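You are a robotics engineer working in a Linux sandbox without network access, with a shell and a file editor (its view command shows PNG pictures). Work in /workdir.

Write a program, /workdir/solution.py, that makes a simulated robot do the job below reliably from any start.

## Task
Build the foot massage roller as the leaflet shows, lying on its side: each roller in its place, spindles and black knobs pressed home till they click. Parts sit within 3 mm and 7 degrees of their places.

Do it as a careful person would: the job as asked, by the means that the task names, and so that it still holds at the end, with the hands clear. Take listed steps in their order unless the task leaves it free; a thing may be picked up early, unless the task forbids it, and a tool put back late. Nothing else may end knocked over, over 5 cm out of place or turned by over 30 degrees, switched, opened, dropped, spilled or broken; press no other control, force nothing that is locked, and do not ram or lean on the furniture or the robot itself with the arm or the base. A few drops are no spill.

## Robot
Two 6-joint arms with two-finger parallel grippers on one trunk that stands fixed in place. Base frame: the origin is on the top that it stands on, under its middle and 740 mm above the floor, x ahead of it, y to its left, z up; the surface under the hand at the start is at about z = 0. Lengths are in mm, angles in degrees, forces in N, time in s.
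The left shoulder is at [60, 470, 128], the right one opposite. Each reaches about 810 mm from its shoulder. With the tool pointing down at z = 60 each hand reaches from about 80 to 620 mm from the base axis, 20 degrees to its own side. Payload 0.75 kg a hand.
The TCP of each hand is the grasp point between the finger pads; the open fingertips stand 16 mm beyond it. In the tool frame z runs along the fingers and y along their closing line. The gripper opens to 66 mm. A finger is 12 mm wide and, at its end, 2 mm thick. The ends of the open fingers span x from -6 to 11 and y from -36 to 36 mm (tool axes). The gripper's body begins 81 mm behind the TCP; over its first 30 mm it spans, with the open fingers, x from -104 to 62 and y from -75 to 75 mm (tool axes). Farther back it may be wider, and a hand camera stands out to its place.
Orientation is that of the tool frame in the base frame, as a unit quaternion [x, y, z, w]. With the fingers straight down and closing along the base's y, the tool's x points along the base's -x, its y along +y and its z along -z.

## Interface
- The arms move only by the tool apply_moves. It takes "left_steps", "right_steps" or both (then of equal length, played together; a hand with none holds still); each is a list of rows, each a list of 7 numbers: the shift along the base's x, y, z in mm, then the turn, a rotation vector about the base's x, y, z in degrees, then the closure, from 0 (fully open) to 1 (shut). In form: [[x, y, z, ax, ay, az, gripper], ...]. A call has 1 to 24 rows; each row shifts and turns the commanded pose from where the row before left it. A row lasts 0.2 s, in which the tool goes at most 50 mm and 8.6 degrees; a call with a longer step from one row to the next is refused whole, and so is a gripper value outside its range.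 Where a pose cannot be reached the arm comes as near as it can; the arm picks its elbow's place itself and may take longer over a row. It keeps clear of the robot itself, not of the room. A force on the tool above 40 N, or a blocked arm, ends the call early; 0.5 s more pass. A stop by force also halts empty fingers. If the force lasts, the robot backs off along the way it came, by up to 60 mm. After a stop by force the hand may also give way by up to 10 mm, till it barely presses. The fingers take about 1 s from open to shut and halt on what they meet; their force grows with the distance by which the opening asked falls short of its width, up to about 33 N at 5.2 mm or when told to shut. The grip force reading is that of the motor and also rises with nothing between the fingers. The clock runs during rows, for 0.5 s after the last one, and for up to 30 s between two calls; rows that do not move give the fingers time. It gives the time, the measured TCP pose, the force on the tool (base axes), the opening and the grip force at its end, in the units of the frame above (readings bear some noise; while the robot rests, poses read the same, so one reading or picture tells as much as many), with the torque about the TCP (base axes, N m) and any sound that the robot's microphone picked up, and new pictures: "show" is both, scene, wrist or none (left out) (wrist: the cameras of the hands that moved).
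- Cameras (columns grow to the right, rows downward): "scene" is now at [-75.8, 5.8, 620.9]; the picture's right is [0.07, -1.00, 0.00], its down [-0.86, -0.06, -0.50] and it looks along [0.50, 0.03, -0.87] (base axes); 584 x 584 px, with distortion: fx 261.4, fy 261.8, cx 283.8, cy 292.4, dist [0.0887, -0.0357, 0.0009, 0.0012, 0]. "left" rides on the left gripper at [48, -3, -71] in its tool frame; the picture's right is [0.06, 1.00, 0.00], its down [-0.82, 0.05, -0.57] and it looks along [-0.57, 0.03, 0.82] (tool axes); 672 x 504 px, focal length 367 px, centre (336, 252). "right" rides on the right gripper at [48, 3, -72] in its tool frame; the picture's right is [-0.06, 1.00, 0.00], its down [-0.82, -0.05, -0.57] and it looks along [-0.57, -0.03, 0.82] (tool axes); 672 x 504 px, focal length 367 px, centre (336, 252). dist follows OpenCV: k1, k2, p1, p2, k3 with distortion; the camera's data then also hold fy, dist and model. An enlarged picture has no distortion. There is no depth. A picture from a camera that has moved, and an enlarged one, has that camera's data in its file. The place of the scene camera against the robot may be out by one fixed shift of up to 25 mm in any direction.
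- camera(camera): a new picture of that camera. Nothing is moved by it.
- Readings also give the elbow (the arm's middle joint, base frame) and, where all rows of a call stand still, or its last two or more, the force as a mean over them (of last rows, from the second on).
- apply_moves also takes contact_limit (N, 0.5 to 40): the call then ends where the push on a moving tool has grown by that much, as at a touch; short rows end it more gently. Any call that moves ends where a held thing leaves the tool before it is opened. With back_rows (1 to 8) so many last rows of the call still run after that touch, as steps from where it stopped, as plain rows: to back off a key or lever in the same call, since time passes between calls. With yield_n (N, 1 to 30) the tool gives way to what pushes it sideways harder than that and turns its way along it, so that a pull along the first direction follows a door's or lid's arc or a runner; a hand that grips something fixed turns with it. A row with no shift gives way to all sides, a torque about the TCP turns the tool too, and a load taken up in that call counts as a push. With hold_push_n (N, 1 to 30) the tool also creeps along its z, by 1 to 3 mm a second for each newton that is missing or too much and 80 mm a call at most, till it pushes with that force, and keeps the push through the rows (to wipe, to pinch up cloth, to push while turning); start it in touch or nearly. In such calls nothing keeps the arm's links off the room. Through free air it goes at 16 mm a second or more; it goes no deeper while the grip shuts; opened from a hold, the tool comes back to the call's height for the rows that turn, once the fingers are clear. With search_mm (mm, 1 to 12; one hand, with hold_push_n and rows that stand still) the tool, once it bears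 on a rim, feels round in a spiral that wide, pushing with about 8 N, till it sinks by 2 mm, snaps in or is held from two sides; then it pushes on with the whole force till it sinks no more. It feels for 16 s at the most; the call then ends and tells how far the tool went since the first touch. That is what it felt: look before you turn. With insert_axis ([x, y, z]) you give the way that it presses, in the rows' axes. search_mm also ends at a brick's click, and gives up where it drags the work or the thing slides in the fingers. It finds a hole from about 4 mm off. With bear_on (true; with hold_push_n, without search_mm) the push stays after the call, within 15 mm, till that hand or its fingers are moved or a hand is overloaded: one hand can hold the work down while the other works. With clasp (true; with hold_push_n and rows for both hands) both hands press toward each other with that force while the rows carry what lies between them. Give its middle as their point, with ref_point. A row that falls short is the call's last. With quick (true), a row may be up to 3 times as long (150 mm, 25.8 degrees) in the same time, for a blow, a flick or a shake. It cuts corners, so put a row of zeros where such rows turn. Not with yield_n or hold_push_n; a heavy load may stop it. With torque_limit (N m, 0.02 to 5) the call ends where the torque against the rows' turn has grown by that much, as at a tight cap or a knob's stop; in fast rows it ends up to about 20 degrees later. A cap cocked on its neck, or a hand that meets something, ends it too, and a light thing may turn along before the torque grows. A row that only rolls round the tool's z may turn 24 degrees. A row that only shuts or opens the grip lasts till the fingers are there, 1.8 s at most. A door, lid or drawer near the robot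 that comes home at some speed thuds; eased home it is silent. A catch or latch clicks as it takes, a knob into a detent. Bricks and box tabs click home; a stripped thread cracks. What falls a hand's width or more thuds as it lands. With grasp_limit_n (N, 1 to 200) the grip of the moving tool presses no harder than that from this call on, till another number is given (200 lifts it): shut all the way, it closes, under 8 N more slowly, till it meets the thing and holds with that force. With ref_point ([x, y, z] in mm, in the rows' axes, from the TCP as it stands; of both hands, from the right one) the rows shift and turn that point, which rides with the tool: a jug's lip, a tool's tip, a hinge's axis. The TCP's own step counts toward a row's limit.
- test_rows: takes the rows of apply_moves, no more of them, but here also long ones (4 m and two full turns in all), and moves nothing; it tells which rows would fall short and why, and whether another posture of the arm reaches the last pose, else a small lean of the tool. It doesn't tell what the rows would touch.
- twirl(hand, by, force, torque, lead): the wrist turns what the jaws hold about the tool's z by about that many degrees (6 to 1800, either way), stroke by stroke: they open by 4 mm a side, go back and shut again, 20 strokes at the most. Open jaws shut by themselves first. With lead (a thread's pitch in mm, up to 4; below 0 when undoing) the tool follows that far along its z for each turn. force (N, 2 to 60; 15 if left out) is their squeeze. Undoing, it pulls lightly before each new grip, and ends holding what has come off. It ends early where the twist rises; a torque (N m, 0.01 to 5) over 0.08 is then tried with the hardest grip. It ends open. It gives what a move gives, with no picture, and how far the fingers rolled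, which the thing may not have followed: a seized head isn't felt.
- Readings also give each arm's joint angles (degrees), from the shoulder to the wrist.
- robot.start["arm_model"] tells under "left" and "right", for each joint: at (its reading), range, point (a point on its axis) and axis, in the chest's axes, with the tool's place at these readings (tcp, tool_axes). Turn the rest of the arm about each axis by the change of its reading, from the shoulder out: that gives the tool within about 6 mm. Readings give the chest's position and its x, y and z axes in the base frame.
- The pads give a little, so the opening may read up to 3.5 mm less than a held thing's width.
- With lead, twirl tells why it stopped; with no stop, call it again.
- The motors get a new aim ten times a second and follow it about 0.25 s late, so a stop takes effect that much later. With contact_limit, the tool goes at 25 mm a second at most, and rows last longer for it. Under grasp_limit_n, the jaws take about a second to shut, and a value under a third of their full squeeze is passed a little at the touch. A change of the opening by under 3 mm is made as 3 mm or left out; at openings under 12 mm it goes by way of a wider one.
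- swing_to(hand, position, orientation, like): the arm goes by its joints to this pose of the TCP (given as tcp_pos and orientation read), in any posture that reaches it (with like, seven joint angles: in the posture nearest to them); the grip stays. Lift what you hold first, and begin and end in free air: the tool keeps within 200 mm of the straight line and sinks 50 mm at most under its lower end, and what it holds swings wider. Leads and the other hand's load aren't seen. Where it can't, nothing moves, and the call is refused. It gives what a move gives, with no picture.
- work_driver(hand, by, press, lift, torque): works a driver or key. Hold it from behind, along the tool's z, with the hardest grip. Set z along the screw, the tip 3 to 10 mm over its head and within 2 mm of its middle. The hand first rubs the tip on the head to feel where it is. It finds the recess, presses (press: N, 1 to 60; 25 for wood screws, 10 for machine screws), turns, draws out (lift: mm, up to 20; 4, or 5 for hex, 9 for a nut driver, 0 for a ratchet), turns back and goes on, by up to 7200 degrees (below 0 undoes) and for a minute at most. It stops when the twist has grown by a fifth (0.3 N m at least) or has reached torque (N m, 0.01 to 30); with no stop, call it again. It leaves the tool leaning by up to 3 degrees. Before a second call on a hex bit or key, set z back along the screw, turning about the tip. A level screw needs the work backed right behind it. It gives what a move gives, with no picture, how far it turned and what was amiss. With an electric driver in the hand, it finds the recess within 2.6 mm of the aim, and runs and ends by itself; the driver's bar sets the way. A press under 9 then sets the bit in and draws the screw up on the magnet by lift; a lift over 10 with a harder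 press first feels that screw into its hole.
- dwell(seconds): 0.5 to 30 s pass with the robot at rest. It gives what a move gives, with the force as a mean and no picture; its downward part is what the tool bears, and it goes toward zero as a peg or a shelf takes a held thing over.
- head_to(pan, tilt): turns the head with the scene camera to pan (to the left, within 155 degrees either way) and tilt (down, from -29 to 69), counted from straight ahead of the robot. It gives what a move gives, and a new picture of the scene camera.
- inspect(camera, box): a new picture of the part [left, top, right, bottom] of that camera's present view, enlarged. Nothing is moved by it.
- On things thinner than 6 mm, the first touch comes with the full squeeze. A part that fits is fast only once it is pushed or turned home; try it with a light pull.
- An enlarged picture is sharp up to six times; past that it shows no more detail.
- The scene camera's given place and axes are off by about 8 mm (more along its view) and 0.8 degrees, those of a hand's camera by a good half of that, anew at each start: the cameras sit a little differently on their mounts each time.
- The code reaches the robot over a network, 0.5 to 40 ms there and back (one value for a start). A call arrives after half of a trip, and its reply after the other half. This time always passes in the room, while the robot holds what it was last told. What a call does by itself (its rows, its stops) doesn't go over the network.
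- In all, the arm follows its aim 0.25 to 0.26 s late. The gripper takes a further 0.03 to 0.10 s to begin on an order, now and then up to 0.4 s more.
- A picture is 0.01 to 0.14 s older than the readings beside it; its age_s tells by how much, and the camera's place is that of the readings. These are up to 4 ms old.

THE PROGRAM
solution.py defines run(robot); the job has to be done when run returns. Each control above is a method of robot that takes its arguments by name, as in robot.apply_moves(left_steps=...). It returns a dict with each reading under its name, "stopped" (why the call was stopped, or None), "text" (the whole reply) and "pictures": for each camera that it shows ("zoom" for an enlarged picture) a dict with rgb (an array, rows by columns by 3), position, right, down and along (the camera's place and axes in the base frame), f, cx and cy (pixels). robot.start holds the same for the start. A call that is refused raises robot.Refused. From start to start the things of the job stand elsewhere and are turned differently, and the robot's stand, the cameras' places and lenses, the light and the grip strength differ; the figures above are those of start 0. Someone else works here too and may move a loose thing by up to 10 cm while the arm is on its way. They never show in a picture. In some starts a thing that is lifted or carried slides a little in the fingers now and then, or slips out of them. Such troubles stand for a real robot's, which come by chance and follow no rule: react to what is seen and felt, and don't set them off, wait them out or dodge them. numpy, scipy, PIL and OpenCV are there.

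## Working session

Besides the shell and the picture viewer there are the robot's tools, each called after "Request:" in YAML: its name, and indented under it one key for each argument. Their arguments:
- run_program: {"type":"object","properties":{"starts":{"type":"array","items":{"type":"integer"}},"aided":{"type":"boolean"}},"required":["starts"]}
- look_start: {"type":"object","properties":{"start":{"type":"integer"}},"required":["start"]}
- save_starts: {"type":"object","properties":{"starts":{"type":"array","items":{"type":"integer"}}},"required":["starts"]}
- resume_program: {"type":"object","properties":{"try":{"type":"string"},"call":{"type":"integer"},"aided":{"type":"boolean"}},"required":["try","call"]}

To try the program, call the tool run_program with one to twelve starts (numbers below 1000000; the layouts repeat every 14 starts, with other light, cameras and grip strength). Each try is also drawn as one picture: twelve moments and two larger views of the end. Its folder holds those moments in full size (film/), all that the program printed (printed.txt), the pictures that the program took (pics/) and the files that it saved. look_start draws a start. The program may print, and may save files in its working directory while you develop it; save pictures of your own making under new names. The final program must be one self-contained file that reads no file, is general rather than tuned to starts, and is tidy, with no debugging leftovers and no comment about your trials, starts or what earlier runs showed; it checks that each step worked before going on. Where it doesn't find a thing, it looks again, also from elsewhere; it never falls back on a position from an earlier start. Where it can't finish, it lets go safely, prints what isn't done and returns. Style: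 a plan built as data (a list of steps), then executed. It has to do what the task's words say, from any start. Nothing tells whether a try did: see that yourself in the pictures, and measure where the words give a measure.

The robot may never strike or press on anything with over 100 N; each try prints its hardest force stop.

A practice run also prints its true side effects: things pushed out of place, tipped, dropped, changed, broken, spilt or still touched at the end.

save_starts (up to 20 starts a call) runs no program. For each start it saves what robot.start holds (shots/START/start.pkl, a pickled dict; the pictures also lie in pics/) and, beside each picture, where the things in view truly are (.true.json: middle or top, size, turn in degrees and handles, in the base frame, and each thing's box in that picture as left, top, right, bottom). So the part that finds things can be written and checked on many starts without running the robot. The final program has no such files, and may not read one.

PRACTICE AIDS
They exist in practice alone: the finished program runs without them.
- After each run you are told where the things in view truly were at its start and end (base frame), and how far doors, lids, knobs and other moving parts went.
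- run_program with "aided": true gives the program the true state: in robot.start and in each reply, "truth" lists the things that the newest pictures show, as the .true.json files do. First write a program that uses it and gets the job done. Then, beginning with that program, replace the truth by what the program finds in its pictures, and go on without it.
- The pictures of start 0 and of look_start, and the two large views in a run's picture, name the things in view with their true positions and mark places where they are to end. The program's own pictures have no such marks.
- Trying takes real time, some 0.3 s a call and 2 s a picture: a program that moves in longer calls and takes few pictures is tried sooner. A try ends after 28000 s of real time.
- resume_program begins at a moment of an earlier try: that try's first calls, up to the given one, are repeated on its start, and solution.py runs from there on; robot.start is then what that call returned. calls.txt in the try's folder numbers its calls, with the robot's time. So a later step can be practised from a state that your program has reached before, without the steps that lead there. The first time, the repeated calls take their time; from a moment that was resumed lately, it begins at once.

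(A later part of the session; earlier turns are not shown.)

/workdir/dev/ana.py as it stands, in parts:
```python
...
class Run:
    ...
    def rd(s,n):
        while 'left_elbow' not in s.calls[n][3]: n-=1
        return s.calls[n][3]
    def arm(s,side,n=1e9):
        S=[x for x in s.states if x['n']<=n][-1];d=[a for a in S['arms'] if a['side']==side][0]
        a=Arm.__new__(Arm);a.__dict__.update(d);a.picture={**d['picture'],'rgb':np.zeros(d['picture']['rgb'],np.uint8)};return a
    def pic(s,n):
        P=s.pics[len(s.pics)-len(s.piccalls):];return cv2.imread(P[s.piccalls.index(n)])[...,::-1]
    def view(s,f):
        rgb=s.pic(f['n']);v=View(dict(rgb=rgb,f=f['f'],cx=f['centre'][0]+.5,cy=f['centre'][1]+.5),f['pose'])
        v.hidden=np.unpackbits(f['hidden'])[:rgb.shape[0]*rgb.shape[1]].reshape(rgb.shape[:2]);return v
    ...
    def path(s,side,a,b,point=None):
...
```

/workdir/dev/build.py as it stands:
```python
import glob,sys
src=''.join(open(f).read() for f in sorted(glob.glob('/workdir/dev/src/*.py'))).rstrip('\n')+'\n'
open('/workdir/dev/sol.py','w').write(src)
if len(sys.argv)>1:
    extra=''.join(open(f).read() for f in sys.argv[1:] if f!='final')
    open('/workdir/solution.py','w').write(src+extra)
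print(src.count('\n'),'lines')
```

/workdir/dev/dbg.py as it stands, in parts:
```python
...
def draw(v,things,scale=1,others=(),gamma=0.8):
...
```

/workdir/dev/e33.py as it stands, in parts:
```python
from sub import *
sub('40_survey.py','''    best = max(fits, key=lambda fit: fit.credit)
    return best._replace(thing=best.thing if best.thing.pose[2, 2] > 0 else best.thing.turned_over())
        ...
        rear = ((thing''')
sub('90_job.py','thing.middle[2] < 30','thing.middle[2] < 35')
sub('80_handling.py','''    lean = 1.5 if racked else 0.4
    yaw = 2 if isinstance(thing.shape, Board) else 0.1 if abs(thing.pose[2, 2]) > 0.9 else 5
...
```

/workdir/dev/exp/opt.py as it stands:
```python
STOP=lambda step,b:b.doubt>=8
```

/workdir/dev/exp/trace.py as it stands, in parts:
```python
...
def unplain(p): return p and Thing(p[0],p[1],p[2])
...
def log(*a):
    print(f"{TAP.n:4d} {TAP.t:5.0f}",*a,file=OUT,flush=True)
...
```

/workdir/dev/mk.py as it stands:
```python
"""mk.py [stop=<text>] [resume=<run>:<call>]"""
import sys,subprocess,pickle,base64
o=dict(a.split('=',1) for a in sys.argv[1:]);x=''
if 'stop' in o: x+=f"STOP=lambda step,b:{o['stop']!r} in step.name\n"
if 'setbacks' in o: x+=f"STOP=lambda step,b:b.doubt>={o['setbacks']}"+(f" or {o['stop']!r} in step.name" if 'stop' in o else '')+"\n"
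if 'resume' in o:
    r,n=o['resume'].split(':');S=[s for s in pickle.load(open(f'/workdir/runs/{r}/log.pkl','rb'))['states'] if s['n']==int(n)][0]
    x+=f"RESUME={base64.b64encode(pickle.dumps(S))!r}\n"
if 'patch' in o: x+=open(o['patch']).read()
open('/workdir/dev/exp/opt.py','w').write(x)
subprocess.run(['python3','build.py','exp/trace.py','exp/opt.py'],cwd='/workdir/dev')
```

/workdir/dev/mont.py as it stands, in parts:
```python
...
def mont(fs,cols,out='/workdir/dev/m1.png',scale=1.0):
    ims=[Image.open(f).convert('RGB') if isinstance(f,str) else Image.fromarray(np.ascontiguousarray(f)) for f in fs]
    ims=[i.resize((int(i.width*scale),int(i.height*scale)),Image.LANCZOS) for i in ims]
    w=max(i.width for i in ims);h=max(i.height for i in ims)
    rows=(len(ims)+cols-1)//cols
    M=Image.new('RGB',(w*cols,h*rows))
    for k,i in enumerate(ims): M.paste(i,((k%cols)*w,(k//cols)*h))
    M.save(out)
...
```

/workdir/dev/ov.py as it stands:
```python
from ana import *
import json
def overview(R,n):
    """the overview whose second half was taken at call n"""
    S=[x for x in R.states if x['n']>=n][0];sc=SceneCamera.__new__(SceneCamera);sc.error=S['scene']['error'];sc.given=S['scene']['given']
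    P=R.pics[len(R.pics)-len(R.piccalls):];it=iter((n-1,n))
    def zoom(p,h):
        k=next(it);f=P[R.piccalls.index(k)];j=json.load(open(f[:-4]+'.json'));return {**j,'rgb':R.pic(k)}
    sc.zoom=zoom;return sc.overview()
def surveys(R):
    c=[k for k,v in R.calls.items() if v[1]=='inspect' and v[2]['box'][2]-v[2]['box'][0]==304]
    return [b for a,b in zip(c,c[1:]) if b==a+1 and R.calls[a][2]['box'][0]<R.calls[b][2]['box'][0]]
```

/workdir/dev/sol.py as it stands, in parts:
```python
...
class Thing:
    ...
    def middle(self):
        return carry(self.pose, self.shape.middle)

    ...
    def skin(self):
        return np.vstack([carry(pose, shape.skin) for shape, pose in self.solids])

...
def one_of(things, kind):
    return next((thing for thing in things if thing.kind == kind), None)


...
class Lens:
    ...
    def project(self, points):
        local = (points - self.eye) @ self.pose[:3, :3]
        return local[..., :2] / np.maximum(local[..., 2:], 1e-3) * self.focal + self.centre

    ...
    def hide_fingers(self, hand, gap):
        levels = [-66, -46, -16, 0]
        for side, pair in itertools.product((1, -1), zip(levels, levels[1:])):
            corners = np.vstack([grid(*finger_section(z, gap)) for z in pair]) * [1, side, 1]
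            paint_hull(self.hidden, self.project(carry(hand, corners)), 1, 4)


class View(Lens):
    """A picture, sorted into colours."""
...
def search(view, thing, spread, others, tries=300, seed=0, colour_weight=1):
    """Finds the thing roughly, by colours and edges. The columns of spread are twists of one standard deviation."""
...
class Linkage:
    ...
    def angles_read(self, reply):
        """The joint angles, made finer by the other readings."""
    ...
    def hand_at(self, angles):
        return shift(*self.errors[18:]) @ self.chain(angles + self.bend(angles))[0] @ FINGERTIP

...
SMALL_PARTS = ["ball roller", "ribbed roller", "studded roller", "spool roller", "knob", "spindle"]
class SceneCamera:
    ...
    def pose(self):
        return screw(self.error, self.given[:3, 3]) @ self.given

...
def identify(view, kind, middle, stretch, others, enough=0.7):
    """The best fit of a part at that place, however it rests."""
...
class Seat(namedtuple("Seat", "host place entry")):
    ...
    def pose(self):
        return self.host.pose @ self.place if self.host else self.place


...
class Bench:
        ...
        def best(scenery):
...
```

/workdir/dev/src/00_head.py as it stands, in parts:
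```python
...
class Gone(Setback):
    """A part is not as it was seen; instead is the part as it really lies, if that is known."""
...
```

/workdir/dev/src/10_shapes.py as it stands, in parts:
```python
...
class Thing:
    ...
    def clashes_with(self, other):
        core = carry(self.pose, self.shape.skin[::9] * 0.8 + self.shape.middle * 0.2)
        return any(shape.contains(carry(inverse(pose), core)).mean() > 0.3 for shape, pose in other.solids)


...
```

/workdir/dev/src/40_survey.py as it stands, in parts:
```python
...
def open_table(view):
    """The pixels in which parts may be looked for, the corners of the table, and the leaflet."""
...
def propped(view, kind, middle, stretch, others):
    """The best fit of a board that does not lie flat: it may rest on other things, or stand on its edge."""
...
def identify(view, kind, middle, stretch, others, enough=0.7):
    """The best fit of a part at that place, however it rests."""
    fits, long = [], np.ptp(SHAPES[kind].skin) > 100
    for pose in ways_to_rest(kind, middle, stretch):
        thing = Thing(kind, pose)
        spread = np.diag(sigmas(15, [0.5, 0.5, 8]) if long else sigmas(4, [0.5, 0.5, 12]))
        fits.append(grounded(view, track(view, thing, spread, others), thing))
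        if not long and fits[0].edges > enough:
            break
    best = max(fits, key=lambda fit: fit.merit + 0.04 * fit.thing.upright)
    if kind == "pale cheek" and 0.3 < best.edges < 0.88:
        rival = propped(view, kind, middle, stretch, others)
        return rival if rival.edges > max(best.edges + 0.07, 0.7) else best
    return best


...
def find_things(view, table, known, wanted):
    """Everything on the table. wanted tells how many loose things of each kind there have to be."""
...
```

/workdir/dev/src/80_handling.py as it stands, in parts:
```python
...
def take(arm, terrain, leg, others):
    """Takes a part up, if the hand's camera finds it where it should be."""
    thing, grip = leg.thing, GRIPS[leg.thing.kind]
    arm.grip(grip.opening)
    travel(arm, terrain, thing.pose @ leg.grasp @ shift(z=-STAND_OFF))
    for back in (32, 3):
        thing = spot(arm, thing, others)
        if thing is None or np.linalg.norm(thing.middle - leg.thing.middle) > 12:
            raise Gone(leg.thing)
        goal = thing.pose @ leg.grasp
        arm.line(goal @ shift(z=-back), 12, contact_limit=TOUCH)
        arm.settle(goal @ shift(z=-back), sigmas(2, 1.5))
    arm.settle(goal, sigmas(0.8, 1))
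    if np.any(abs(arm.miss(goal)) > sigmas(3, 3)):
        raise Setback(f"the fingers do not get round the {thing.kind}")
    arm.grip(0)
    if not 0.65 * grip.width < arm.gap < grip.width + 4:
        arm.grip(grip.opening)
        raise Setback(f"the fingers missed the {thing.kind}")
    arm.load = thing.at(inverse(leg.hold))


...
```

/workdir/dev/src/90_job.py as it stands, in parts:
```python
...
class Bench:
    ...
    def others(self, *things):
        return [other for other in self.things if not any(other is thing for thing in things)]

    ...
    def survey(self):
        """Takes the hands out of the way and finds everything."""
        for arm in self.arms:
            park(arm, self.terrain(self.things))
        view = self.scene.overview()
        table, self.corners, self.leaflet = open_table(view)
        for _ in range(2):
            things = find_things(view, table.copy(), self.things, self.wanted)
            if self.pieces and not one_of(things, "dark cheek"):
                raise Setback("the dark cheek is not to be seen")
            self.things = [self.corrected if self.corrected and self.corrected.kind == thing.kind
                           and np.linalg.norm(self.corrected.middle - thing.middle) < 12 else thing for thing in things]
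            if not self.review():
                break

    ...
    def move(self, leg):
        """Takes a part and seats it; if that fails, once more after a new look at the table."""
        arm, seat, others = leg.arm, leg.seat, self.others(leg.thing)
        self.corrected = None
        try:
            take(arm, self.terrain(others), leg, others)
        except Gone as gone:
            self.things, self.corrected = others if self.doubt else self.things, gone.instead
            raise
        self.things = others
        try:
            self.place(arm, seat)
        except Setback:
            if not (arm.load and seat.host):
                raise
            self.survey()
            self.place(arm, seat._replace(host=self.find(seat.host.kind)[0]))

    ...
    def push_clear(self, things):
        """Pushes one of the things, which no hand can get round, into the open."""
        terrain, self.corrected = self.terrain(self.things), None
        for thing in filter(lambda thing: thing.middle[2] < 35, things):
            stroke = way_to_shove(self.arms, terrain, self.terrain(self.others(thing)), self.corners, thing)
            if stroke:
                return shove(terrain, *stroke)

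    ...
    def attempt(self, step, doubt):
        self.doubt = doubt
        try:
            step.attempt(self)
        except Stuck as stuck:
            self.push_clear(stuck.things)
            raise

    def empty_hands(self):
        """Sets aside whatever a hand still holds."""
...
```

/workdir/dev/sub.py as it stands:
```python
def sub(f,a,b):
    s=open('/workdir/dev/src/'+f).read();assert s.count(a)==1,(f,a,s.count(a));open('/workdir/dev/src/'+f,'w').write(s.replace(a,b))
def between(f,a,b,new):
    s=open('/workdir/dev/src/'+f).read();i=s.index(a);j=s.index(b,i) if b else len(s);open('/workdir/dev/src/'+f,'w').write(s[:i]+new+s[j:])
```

```bash
cd /workdir/dev; for s in 125 100; do echo == $s; grep -v "settled\|dip \|wiggle\|measure_host\|took\|swing\|lowered\|bottomed\|STEP" /workdir/runs/051_start$s/trace.txt | awk '/DROP/{f=1} f' | cut -c1-150 | awk '!/survey/ || /lying \[.+\]/' | head -48; done
```

```text
== 125
 117   271   DROP at [256.9, -147.8, 83.9]
 119   275   SETBACK the pale cheek slipped out of the fingers
 123   280   survey 22 missing {} lying [] cheek [140.7  -2.8  -0. ] pieces 0
 123   280   move dark cheek [140.7  -2.8   8. ] left tilt20 J[-74.7  16.  113.  -16.9  34.8  45.4] -> None [205.   0.   0.]
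 127   308     spot dark cheek e0.88 c0.87 s1.12 d[-0.1 -0.3 -0.9][-0.1  0.1  0.1]
 130   312     spot dark cheek e0.90 c0.91 s1.06 d[0.4 0.1 0.3][-0.1  0.1  0.1]
 136   319     measure_load dark cheek e0.83 c0.96 s0.88 d[ 3.6  2.1 -0.2][-0.   0.   4.5]
 146   332   survey 22 missing {} lying [] cheek [205.3   1.4  -0. ] pieces 0
 148   332   survey 22 missing {} lying [] cheek [205.4   1.5  -0. ] pieces 0
 148   332   move spindle [  36.9 -256.8   78. ] right tilt30 J[  68.   -18.8  148.    36.4   56.6 -109.4] -> dark cheek [224.7  74.    5.5]
 153   359     spot spindle e0.96 c0.66 s1.00 d[0.1 0.1 0.4][ 0.1  0.2 -0. ]
 155   361     spot spindle e0.97 c0.76 s0.89 d[ 0.1  0.2 -0.1][ 0.  -0.1  0. ]
 163   373     measure_load spindle e0.94 c0.74 s0.38 d[ 0.9 -1.1  0.1][ 0.4  0.4 -0. ]
 184   394    enter True miss[ 0.9 -0.4  4.3 -0.  -0.1 -1.5] F1.5
 196   409     measure_piece spindle e0.79 c0.89 s1.00 d[-0.1  0.1 -0. ][-0.1 -0.1  0. ]
 196   409   survey 21 missing {} lying [] cheek [204.9   2.6  -0.1] pieces 1
 199   417     measure_piece spindle e0.85 c0.76 s1.00 d[-0.5  0.3  0.1][-0.1 -0.1  0. ]
 204   422    bear_down left [224.   76.4 150.1] J[-67.7  14.9  82.3   1.4  83.1  11.3] F-0.7
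 208   425    ! snap None
 214   433   survey 21 missing {} lying [] cheek [204.9   2.4  -0.1] pieces 1
 214   433   move spindle [  37. -212.   78.] right tilt30 J[  72.1  -10.4  140.4   37.5   54.2 -106.8] -> dark cheek [206.4  27.9   5.4]
 219   445     spot spindle e0.95 c0.81 s1.00 d[0.  0.4 0.4][-0.  -0.2 -0. ]
 222   449     spot spindle e0.92 c0.84 s0.94 d[-0.  -0.2  0.7][ 0.   0.1 -0. ]
 232   462     measure_load spindle e0.97 c0.73 s0.39 d[-0.1  0.7 -0. ][-1.  -0.3  0. ]
 243   474    enter True miss[ 1.3 -0.1  4.9  0.7 -0.7 -0.1] F2.6
 256   490     measure_piece spindle e0.83 c0.88 s1.00 d[-0.1 -0.  -0. ][ 0.  -0.1  0. ]
 256   490   survey 20 missing {} lying [] cheek [204.    4.3  -0.1] pieces 2
 260   498     measure_piece spindle e0.78 c0.89 s1.00 d[-0.2 -0.5  0. ][ 0.1 -0.1 -0. ]
 267   505    bear_down left [205.1  29.7 150.3] J[-71.8  22.4  71.    1.8  87.1 -62.8] F2.2
 271   509    ! snap None
 277   518   survey 20 missing {} lying [] cheek [203.9   4.4  -0.1] pieces 2
 277   518   move spindle [  36.9 -169.    78. ] right tilt40 J[  68.9   -3.   139.2   54.2   50.4 -114.9] -> dark cheek [192.9 -18.6   5.4]
 281   528     spot spindle e0.89 c0.86 s1.00 d[-0.   0.4  0.6][-0.1  0.   0. ]
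 283   530     spot spindle e0.92 c0.88 s0.84 d[-0.6  0.4 -0.1][-0.1 -0.   0. ]
 290   540     measure_load spindle e0.89 c0.80 s0.44 d[-0.1  0.1 -0.1][-0.6 -1.   0. ]
 299   549    enter True miss[ 1.1  0.6  6.6  0.8 -0.1 -1.8] F2.4
 312   565     measure_piece spindle e0.88 c0.63 s1.00 d[ 0.1  0.1 -0. ][ 0.2  0.  -0. ]
 312   565   survey 19 missing {} lying [] cheek [202.8   5.5  -0.1] pieces 3
 316   574     measure_piece spindle e0.84 c0.80 s0.87 d[ 0.1 -0.2  0.2][ 0.1 -0.1 -0. ]
 320   578    bear_down right [188.1 -13.8 151.2] J[ 68.8  16.7  80.4  13.8  73.1 -50.9] F2.7
 324   582    ! snap None
 330   590   survey 19 missing {} lying [] cheek [203.4   5.6  -0.2] pieces 3
 330   590   move spindle [  37.5 -123.8   78.1] right tilt40 J[  71.5    7.2  125.6   49.5   56.6 -115.5] -> dark cheek [185.  -67.1   5.4]
 334   600     spot spindle e0.90 c0.86 s1.00 d[0.8 0.5 0.6][-0. -0.  0.]
 336   603     spot spindle e0.90 c0.88 s0.81 d[-0.2  0.3 -0.1][-0.  -0.2  0. ]
 343   612     measure_load spindle e0.98 c0.85 s0.39 d[0.4 0.1 0. ][-0.   0.6  0. ]
 347   616    enter True miss[-0.  -0.4  4.5  0.6 -0.4  0.2] F3.2
 361   634     measure_piece spindle e0.54 c0.78 s1.00 d[-6.7 -1.8 -0.1][ 1.7 -5.7  0. ]
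== 100
  89   222   DROP at [283.1, 88.2, 63.4]
  91   225   SETBACK the pale cheek slipped out of the fingers
  96   233   survey 22 missing {} lying [] cheek [199.5  14.3  -0.1] pieces 0
  96   233   SETBACK no way is found to move the pale cheek
  98   233   survey 22 missing {} lying [] cheek [199.6  14.2  -0.3] pieces 0
  98   233   SETBACK no way is found to move the pale cheek
 100   233   survey 22 missing {} lying [] cheek [199.7  14.3  -0.3] pieces 0
 100   233   SETBACK no way is found to move the pale cheek
 102   233   survey 22 missing {} lying [] cheek [199.7  14.3  -0.3] pieces 0
 102   233   SETBACK no way is found to move the pale cheek
 104   233   survey 22 missing {} lying [] cheek [199.8  14.2  -0.5] pieces 0
 104   233   SETBACK no way is found to move the pale cheek
 106   233   survey 22 missing {} lying [] cheek [199.8  14.2  -0.6] pieces 0
 106   233   SETBACK no way is found to move the pale cheek
 108   233   survey 22 missing {} lying [] cheek [199.8  14.3  -0.6] pieces 0
 110   233   survey 22 missing {} lying [] cheek [199.8  14.2  -0.7] pieces 0
 110   233   move spindle [359.  348.9  78.1] left tilt20 J[-11.1  -6.7 128.2 -23.1  50.7  73.2] -> dark cheek [209.4 -60.2   4.6]
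 114   342     spot spindle e0.92 c0.71 s1.00 d[-0.6  0.3  0.1][-0. -0. -0.]
 116   345     spot spindle e0.91 c0.71 s1.00 d[ 0.1 -0.2  0.1][0.2 0.1 0. ]
 123   357     measure_load spindle e0.90 c0.92 s0.39 d[-0. -0.  0.][-1.   0.2  0. ]
 134   368    enter True miss[-0.2  1.5  3.6 -0.3 -0.2  1.9] F3.1
 147   384     measure_piece spindle e0.93 c0.95 s1.00 d[ 0.2 -0.  -0. ][-0.1  0.2 -0. ]
 147   384   survey 21 missing {} lying [] cheek [199.9  13.5  -0.7] pieces 1
 151   392     measure_piece spindle e0.85 c0.91 s1.00 d[0.3 0.4 0. ][-0.2  0.5 -0. ]
 155   397    bear_down right [209.7 -60.5 149.6] J[69.9 16.9 79.5 -1.5 83.9 59.3] F0.5
 159   400    ! snap None
 165   409   survey 21 missing {} lying [] cheek [199.9  13.4  -0.7] pieces 1
 165   409   move spindle [357.1 305.   78. ] left tilt10 J[-24.   -3.  116.7 -10.3  61.4  61.5] -> dark cheek [208.1 -10.8   4.8]
 168   418     spot spindle e0.84 c0.58 s1.00 d[-0.7  0.3  0.2][-0.2 -0.  -0. ]
 170   420     spot spindle e0.92 c0.75 s1.00 d[ 0.  -0.4  0.1][-0.1 -0.   0. ]
 177   431     measure_load spindle e0.87 c0.85 s0.69 d[0.5 0.7 0.3][ 0.6 -0.5 -0. ]
 195   449    enter True miss[ 1.2 -0.7  6.9 -0.9 -0.7  2. ] F-0.9
 208   464     measure_piece spindle e0.90 c0.83 s1.00 d[0.3 0.  0. ][-0.1  0.3  0. ]
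 208   464   survey 20 missing {} lying [] cheek [198.5  12.3  -0.7] pieces 2
 212   472     measure_piece spindle e0.76 c0.90 s1.00 d[0.1 0.3 0. ][-0.3 -0.  -0. ]
 217   478    bear_down right [201.6  -6.8 150.3] J[ 70.6  23.8  69.1   5.5  83.5 -60.2] F3.2
 221   481    ! snap None
 227   490   survey 20 missing {} lying [] cheek [198.5  12.2  -0.7] pieces 2
 227   490   move spindle [355.2 261.2  77.9] left tilt10 J[-31.    0.3 112.8  -9.4  61.   53.8] -> dark cheek [200.6  37.6   4.9]
 231   497     spot spindle e0.73 c0.65 s1.00 d[-1.   0.2  0.2][ 0.   0.1 -0. ]
 233   500     spot spindle e0.88 c0.66 s1.00 d[0.1 0.2 0.1][-0. -0. -0.]
 240   511     measure_load spindle e0.91 c0.82 s0.71 d[-1.  -1.7  1. ][-0.8  0.4  0. ]
 255   526    enter True miss[ 0.1 -2.3  5.9 -1.4 -0.8  3.1] F-0.9
 266   540     measure_piece spindle e0.90 c0.68 s1.00 d[0.3 0.1 0. ][-0.1  0.3  0. ]
 266   540   survey 19 missing {} lying [] cheek [198.3  12.9  -0.7] pieces 3
 270   548     measure_piece spindle e0.80 c0.53 s1.00 d[-0.4  0.2  0. ][-0.2 -0.2  0. ]
 274   553    bear_down left [199.1  38.  149.2] J[-71.4  20.4  74.   -0.9  85.8 -62.8] F0.1
 278   557    ! snap None
```

```bash
cd /workdir/dev; awk '$1>=343' /workdir/runs/051_start125/trace.txt | grep -v "STEP" | cut -c1-165 | head -64; cat > t67.py <<'E'
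from ov import *
R=Run('051_start125');S=surveys(R);ims=[]
for n in [s for s in S if s>=355][:1]+S[-1:]:
    v=overview(R,n);st=[x for x in R.states if x['n']>=n][0]
    T=[unplain(t) for t in st['things']]
    im=draw(v,[t for t in T if t.kind in('rack','spindle','pale cheek')],2);c=(v.project(np.array([[190,-80,40.]]))[0]*2).astype(int)
    ims.append(im[max(c[1]-252,0):c[1]+252,c[0]-336:c[0]+336].copy())
for n in (343,):
    f=[f for f in R.fits if f['n']==n];ims.append(draw(R.view(f[0]),[unplain(x['fit']) for x in f if x['who']=='measure_host']+[unplain(f[0]['fit'])],1))
mont(ims,3,'m1.png')
E
python3 t67.py
```

```text
 343   612     measure_load spindle e0.98 c0.85 s0.39 d[0.4 0.1 0. ][-0.   0.6  0. ]
 343   612       swing [-0.1  0.1 -0. ][-0.1 -0.1 -0. ] tip [184.9 -91.   33.4]
 343   612     measure_host dark cheek e0.84 c0.69 s0.98 d[-0.   1.  -0.3][ 0.3 -0.1 -0.1]
 346   615      settled[ 0.3  0.2  0.5  0.2 -0.2  0. ] F-0.1
 347   616      dip 7.0 [184.9 -65.7  10.7] F3.2
 347   616    enter True miss[-0.  -0.4  4.5  0.6 -0.4  0.2] F3.2
 349   618      settled[-1.2 -0.7 -0.4  0.4  0.2 -0.6] F2.9
 349   618    lowered miss[-1.2 -0.7 -0.4  0.4  0.2 -0.6] F2.9 J[  55.2   17.1  110.3   48.8   55.5 -106.7]
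 352   621      settled[ 1.  -0.7 -0.2 -0.4 -0.7  0.2] F2.4
 352   621    bottomed miss[ 1.  -0.7 -0.4 -0.4 -0.7  0.2] F2.4
 361   634     measure_piece spindle e0.54 c0.78 s1.00 d[-6.7 -1.8 -0.1][ 1.7 -5.7  0. ]
 361   634   REVIEW changed 3
 362   634     measure_piece spindle e0.54 c0.79 s1.00 d[-7.9 -1.4 -0.1][ 1.6 -6.7  0. ]
 362   634   survey 19 missing {} lying [] cheek [202.9   6.9  -0.2] pieces 3
 362   634   move spindle [177.9 -67.5  77.4] right tilt10 J[ 72.   11.4  97.1   5.8  66.4 -82. ] -> dark cheek [184.5 -65.8   5.4]
 367   646     spot spindle e0.74 c0.81 s1.00 d[11.  -5.  -1.1][1.7 6.  0. ]
 367   646   SETBACK the spindle does not lie as it was seen
 372   652     measure_piece spindle e0.55 c0.79 s1.00 d[-7.8 -1.3 -0.1][ 1.3 -6.7  0. ]
 372   652   survey 19 missing {} lying [] cheek [202.9   6.9  -0.2] pieces 3
 372   652   move spindle [177.8 -67.5  77.4] right tilt10 J[ 72.1  11.4  97.1   5.7  66.4 -82. ] -> dark cheek [184.5 -65.8   5.4]
 376   662     spot spindle e0.54 c0.80 s1.00 d[12.  -5.2 -1. ][1.2 4.7 0. ]
 376   662   SETBACK the spindle does not lie as it was seen
 382   670     measure_piece spindle e0.56 c0.79 s1.00 d[-7.7 -1.5 -0.1][ 1.6 -6.5  0. ]
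 382   670   survey 18 missing {'spindle': 1} lying [] cheek [202.9   7.   -0.2] pieces 3
 404   720   look_around spindle [(array([-89.7, 471.5,   5. ]), np.False_)]
 404   720   SETBACK no way is found to move the spindle
 407   720     measure_piece spindle e0.58 c0.80 s1.00 d[-6.7 -1.8 -0.1][ 1.7 -5.7  0. ]
 407   720   survey 19 missing {} lying ['spindle'] cheek [202.9   7.   -0.2] pieces 3
 407   720   SETBACK no way is found to move the spindle
 410   720     measure_piece spindle e0.53 c0.81 s1.00 d[-8.8 -1.2 -0.1][ 0.9 -7.3 -0. ]
 410   720   survey 19 missing {} lying ['spindle'] cheek [202.9   7.   -0.2] pieces 3
 410   720   SETBACK no way is found to move the spindle
 413   720     measure_piece spindle e0.55 c0.80 s1.00 d[-7.8 -1.5 -0.1][ 1.6 -6.6  0. ]
 413   720   survey 19 missing {} lying ['spindle'] cheek [202.9   7.   -0.2] pieces 3
 413   720   SETBACK no way is found to move the spindle
 416   720     measure_piece spindle e0.55 c0.78 s1.00 d[-7.2 -1.6 -0.1][ 1.6 -6.1  0. ]
 416   720   survey 19 missing {} lying ['spindle'] cheek [202.9   7.   -0.3] pieces 3
 416   720   SETBACK no way is found to move the spindle
 419   720     measure_piece spindle e0.52 c0.79 s1.00 d[-8.2 -1.4 -0.1][ 1.4 -6.9  0. ]
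 419   720   survey 19 missing {} lying ['spindle'] cheek [202.9   7.   -0.3] pieces 3
 419   720   SETBACK no way is found to move the spindle
 422   720     measure_piece spindle e0.50 c0.78 s1.00 d[-8.9 -1.1 -0.1][ 1.3 -7.6  0. ]
 422   720   survey 19 missing {} lying ['spindle'] cheek [202.9   7.   -0.3] pieces 3
 422   720   SETBACK no way is found to move the spindle
 425   720     measure_piece spindle e0.52 c0.80 s1.00 d[-8.1 -1.4 -0.1][ 1.5 -6.9  0. ]
 425   720   survey 19 missing {} lying ['spindle'] cheek [203.    7.   -0.3] pieces 3
```

View /workdir/dev/m1.png

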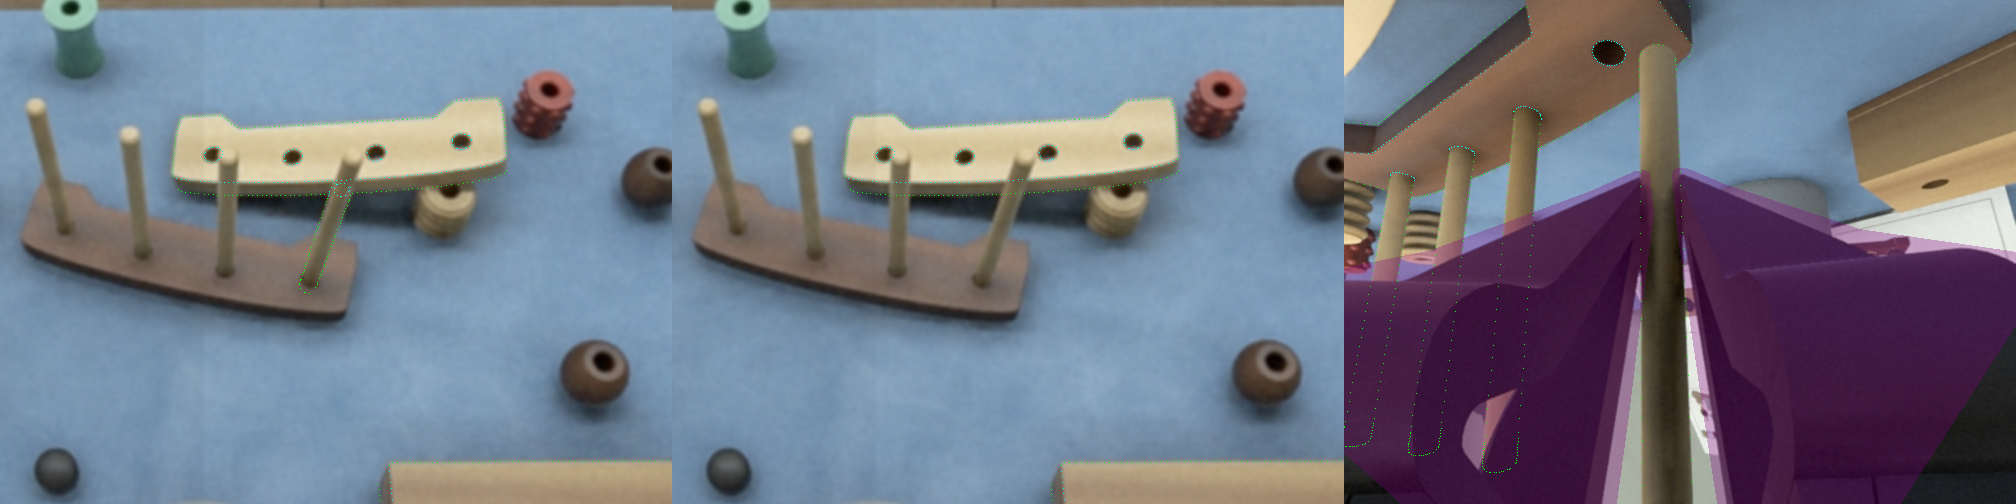

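```bash
cd /workdir/dev; cat > t68.py <<'E'
from ov import *
import os
for d in sorted(glob.glob('/workdir/runs/04[4-9]_start*')+glob.glob('/workdir/runs/05*_start*')):
    if not os.path.exists(d+'/log.pkl'): continue
    L=[l for l in open(d+'/trace.txt') if 'look_around' in l and 'array' in l]
    if not L: continue
    R=Run(d)
    for l in L:
        n=int(l.split()[0]);kind=re.search(r'look_around (.*?) \[',l).group(1)
        p=np.array(eval(re.search(r'array\((\[.*?\])\)',l).group(1)))
        k=max(c for c in R.calls if c<=n and R.calls[c][1]=='camera');side=R.calls[k][2]['camera']
        A=R.arm(side,n);H=A.hand_at(A.angles_read(R.rd(k)))
        try: v=View({**A.picture,'rgb':R.pic(k)},H@A.camera_on_hand)
        except Exception: continue
        v.hide_fingers(H,R.rd(k)[side+'_finger_gap'])
        fits=[identify(v,kind,p,a,[],0.9) for a in ((0,30,60,90,120,150) if kind in('spindle','pale cheek') else (0,))]
        f=max(fits,key=lambda f:f.merit)
        nxt=[x for x in open(d+'/trace.txt') if int(x.split()[0])>n and ('spot '+kind) in x][:1]
        print(d[14:],n,kind,p,np.round([f.edges,f.colour,f.share,f.merit],2),nxt and nxt[0][11:50].strip())
E
timeout 500 python3 t68.py
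```

```text
044_start90 425 ribbed roller [227.8  70.3  17. ] [0.77 0.68 1.   0.73] spot ribbed roller e0.75 c0.93 s1.0
045_start90 739 ribbed roller [-55.2 280.3  18. ] [0.63 0.59 1.   0.61] spot ribbed roller e0.30 c0.42 s1.0
045_start90 785 ribbed roller [226.7  24.5  17. ] [0.68 0.47 1.   0.57] []
046_start90 396 ribbed roller [227.1  68.6  17. ] [0.83 0.66 1.   0.74] spot ribbed roller e0.74 c0.75 s1.0
047_start101 906 knob [334.2 -79.8   9.5] [0.83 0.46 1.   0.64] spot knob e0.86 c0.71 s1.00 d[-0.1
047_start101 1318 knob [-39.2 -82.9  12. ] [0.8  0.66 0.53 0.73] []
047_start103 999 knob [ 278.5 -145.9    9.5] [0.77 0.63 0.79 0.7 ] spot knob e0.82 c0.68 s1.00 d[ 0.8
047_start103 1027 knob [ 281.1 -145.1    9.5] [0.87 0.59 1.   0.73] spot knob e0.84 c0.71 s1.00 d[ 0.7
051_start100 364 spindle [112.  130.5   5. ] [0.44 0.61 1.   0.53] spot spindle e0.34 c0.32 s0.67 d[6.
051_start100 384 spindle [124.4 158.3   5. ] [0.75 0.55 1.   0.65] spot spindle e0.34 c0.32 s0.67 d[6.
051_start100 421 spindle [186.8 100.7   5. ] [0.93 0.92 0.85 0.93] spot spindle e0.34 c0.32 s0.67 d[6.
051_start100 433 spindle [179.6 101.8   5. ] [0.83 0.89 1.   0.86] spot spindle e0.34 c0.32 s0.67 d[6.
051_start100 444 spindle [183.8 101.8   5. ] [0.82 0.92 1.   0.87] spot spindle e0.34 c0.32 s0.67 d[6.
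051_start100 462 spindle [177.3 104.7   5. ] [0.8  0.89 1.   0.85] spot spindle e0.34 c0.32 s0.67 d[6.
051_start100 472 spindle [174.8  97.7   5. ] [0.39 0.55 1.   0.47] spot spindle e0.34 c0.32 s0.67 d[6.
051_start100 482 spindle [152.4 138.7   5. ] [0.85 0.86 1.   0.86] spot spindle e0.34 c0.32 s0.67 d[6.
051_start120 1014 knob [233.2 -59.8   9.5] [0.84 0.52 1.   0.68] []
051_start125 404 spindle [-89.7 471.5   5. ] [0.88 0.63 1.   0.75] []
052_start128 358 ribbed roller [259.3 104.2  18. ] [0.82 0.87 0.77 0.85] spot ribbed roller e0.70 c0.91 s1.0
052_start133 230 spindle [258.9 242.8   5. ] [0.58 0.66 1.   0.62] spot spindle e0.07 c-0.00 s0.87 d[
052_start133 245 spindle [370.2 172.9   5. ] [0.53 0.54 1.   0.53] spot spindle e0.82 c0.86 s1.00 d[-0
052_start133 1005 knob [275.4 -95.7   9.5] [0.81 0.58 1.   0.69] spot knob e0.85 c0.76 s1.00 d[-0.6
```

```bash
cd /workdir/dev; grep -n "class Gone" -A12 src/00_head.py; python3 - <<'E'
from sub import *
sub('80_handling.py','''            raise Gone(leg.thing)
''','''            raise Gone(leg.thing, thing)
''')
sub('90_job.py','''            self.things, self.corrected = others if self.doubt else self.things, gone.instead
''','''            self.corrected = gone.instead
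            self.things = others + [gone.instead] if gone.instead else others if self.doubt else self.things
''')
sub('90_job.py','self.corrected.middle - thing.middle) < 12','self.corrected.middle - thing.middle) < 20')
sub('90_job.py','''            self.push_clear(stuck.things)
            raise''','''            self.push_clear(stuck.things)
            if doubt % 3 == 2:  # they may not be where they are remembered
                self.things = self.others(*(thing for thing in stuck.things if thing.kind in SMALL_PARTS))
            raise''')
E
grep -n "Gone" src/*.py
```

```text
22:class Gone(Setback):
23-    """A part is not as it was seen; instead is the part as it really lies, if that is known."""
24-
25-    def __init__(self, thing, instead=None):
26-        super().__init__(f"the {thing.kind} does not lie as it was seen")
27-        self.instead = instead
28-
29-
30-class Stuck(Setback):
31-    """No hand can move any of these parts."""
32-
33-    def __init__(self, things):
34-        super().__init__(f"no way is found to move the {things[0].kind}")
src/00_head.py:22:class Gone(Setback):
src/80_handling.py:20:            raise Gone(thing, rival.thing)
src/80_handling.py:32:            raise Gone(leg.thing, thing)
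src/90_job.py:138:        except Gone as gone:
```

```bash
cd /workdir/dev; python3 build.py; cat > t69.py <<'E'
from ov import *
R=Run('051_start100');S=surveys(R);n=[s for s in S if s<=96][-1]
v=overview(R,n);st=[x for x in R.states if x['n']>=n][0]
T=[unplain(t) for t in st['things']];P=one_of(T,'pale cheek');print(P.middle,P.pose[:3,2],P.skin[:,2].min(),P.skin[:,2].max())
im=draw(v,[t for t in T if t.kind in('rack','dark cheek','pale cheek')],2);c=(v.project(P.middle[None])[0]*2).astype(int)
mont([im[max(c[1]-300,0):c[1]+300,c[0]-450:c[0]+450].copy()],1,'m1.png')
E
python3 t69.py
```

```text
2268 lines
[207.9   86.02   7.  ] [0. 0. 1.] 1.1368683772161603e-13 14.000000000000114
```

View /workdir/dev/m1.png

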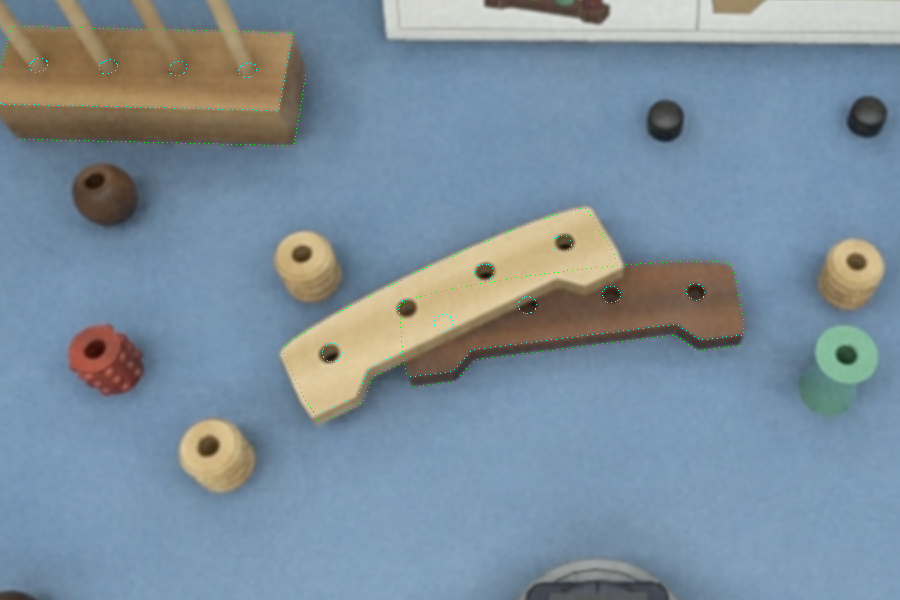

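```bash
cd /workdir/dev; grep -n "def clashes_with" -A8 src/10_shapes.py; python3 - <<'E'
from sub import *
sub('40_survey.py','''    if kind == "pale cheek" and 0.3 < best.edges < 0.88:
        rival = propped(view, kind, middle, stretch, others)
        return rival if rival.edges > max(best.edges + 0.07, 0.7) else best
''','''    on_top = kind == "pale cheek" and any(best.thing.clashes_with(other) for other in others)
    if kind == "pale cheek" and 0.3 < best.edges and (best.edges < 0.88 or on_top):
        rival = propped(view, kind, middle, stretch, others)
        return rival if rival.edges > max(best.edges + (-0.03 if on_top else 0.07), 0.7) else best
''')
E
python3 build.py; cat > t70.py <<'E'
from ov import *
R=Run('051_start100');S=surveys(R);n=[s for s in S if s<=96][-1]
v=overview(R,n);st=[x for x in R.states if x['n']>=n][0]
T=[unplain(t) for t in st['things']];P=one_of(T,'pale cheek');D=one_of(T,'dark cheek');print(P.clashes_with(D),D.clashes_with(P))
st0=[x for x in R.states if x['n']<85][-1];K=[unplain(t) for t in st0['things']]
table=open_table(v)[0]
import time;t0=time.time()
F=find_things(v,table,[k for k in K if k.kind!='pale cheek'],Counter(t.kind for t in T));print(time.time()-t0)
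for k in('pale cheek','dark cheek'):
    P=one_of(F,k);print(P.middle,P.pose[:3,2],P.skin[:,2].min(),P.skin[:,2].max())
E
python3 t70.py
```

```text
152:    def clashes_with(self, other):
153-        core = carry(self.pose, self.shape.skin[::9] * 0.8 + self.shape.middle * 0.2)
154-        return any(shape.contains(carry(inverse(pose), core)).mean() > 0.3 for shape, pose in other.solids)
155-
156-
157-def one_of(things, kind):
158-    return next((thing for thing in things if thing.kind == kind), None)
159-
160-
2269 lines
False False
4.84363579750061
[207.9   86.02   7.  ] [0. 0. 1.] 0.0 14.0
[199.48  14.31   7.97] [-0.  0.  1.] -0.17437774840200115 16.095083968514306
```

```bash
cd /workdir/dev; python3 - <<'E'
from sub import *
sub('10_shapes.py','def clashes_with(self, other):','def clashes_with(self, other, share=0.3):')
sub('10_shapes.py','core)).mean() > 0.3 for','core)).mean() > share for')
sub('40_survey.py','any(best.thing.clashes_with(other) for other in others)','any(best.thing.clashes_with(other, 0.02) for other in others)')
E
python3 build.py; python3 t70.py
```

```text
2269 lines
False False
6.946040153503418
[201.04  84.04  21.6 ] [0. 0. 1.] 14.297781431672364 28.977365820759065
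[199.48  14.31   7.97] [-0.  0.  1.] -0.17437774840200115 16.095083968514306
```

```bash
cd /workdir/dev; python3 mk.py setbacks=10
```

```text
2269 lines
```

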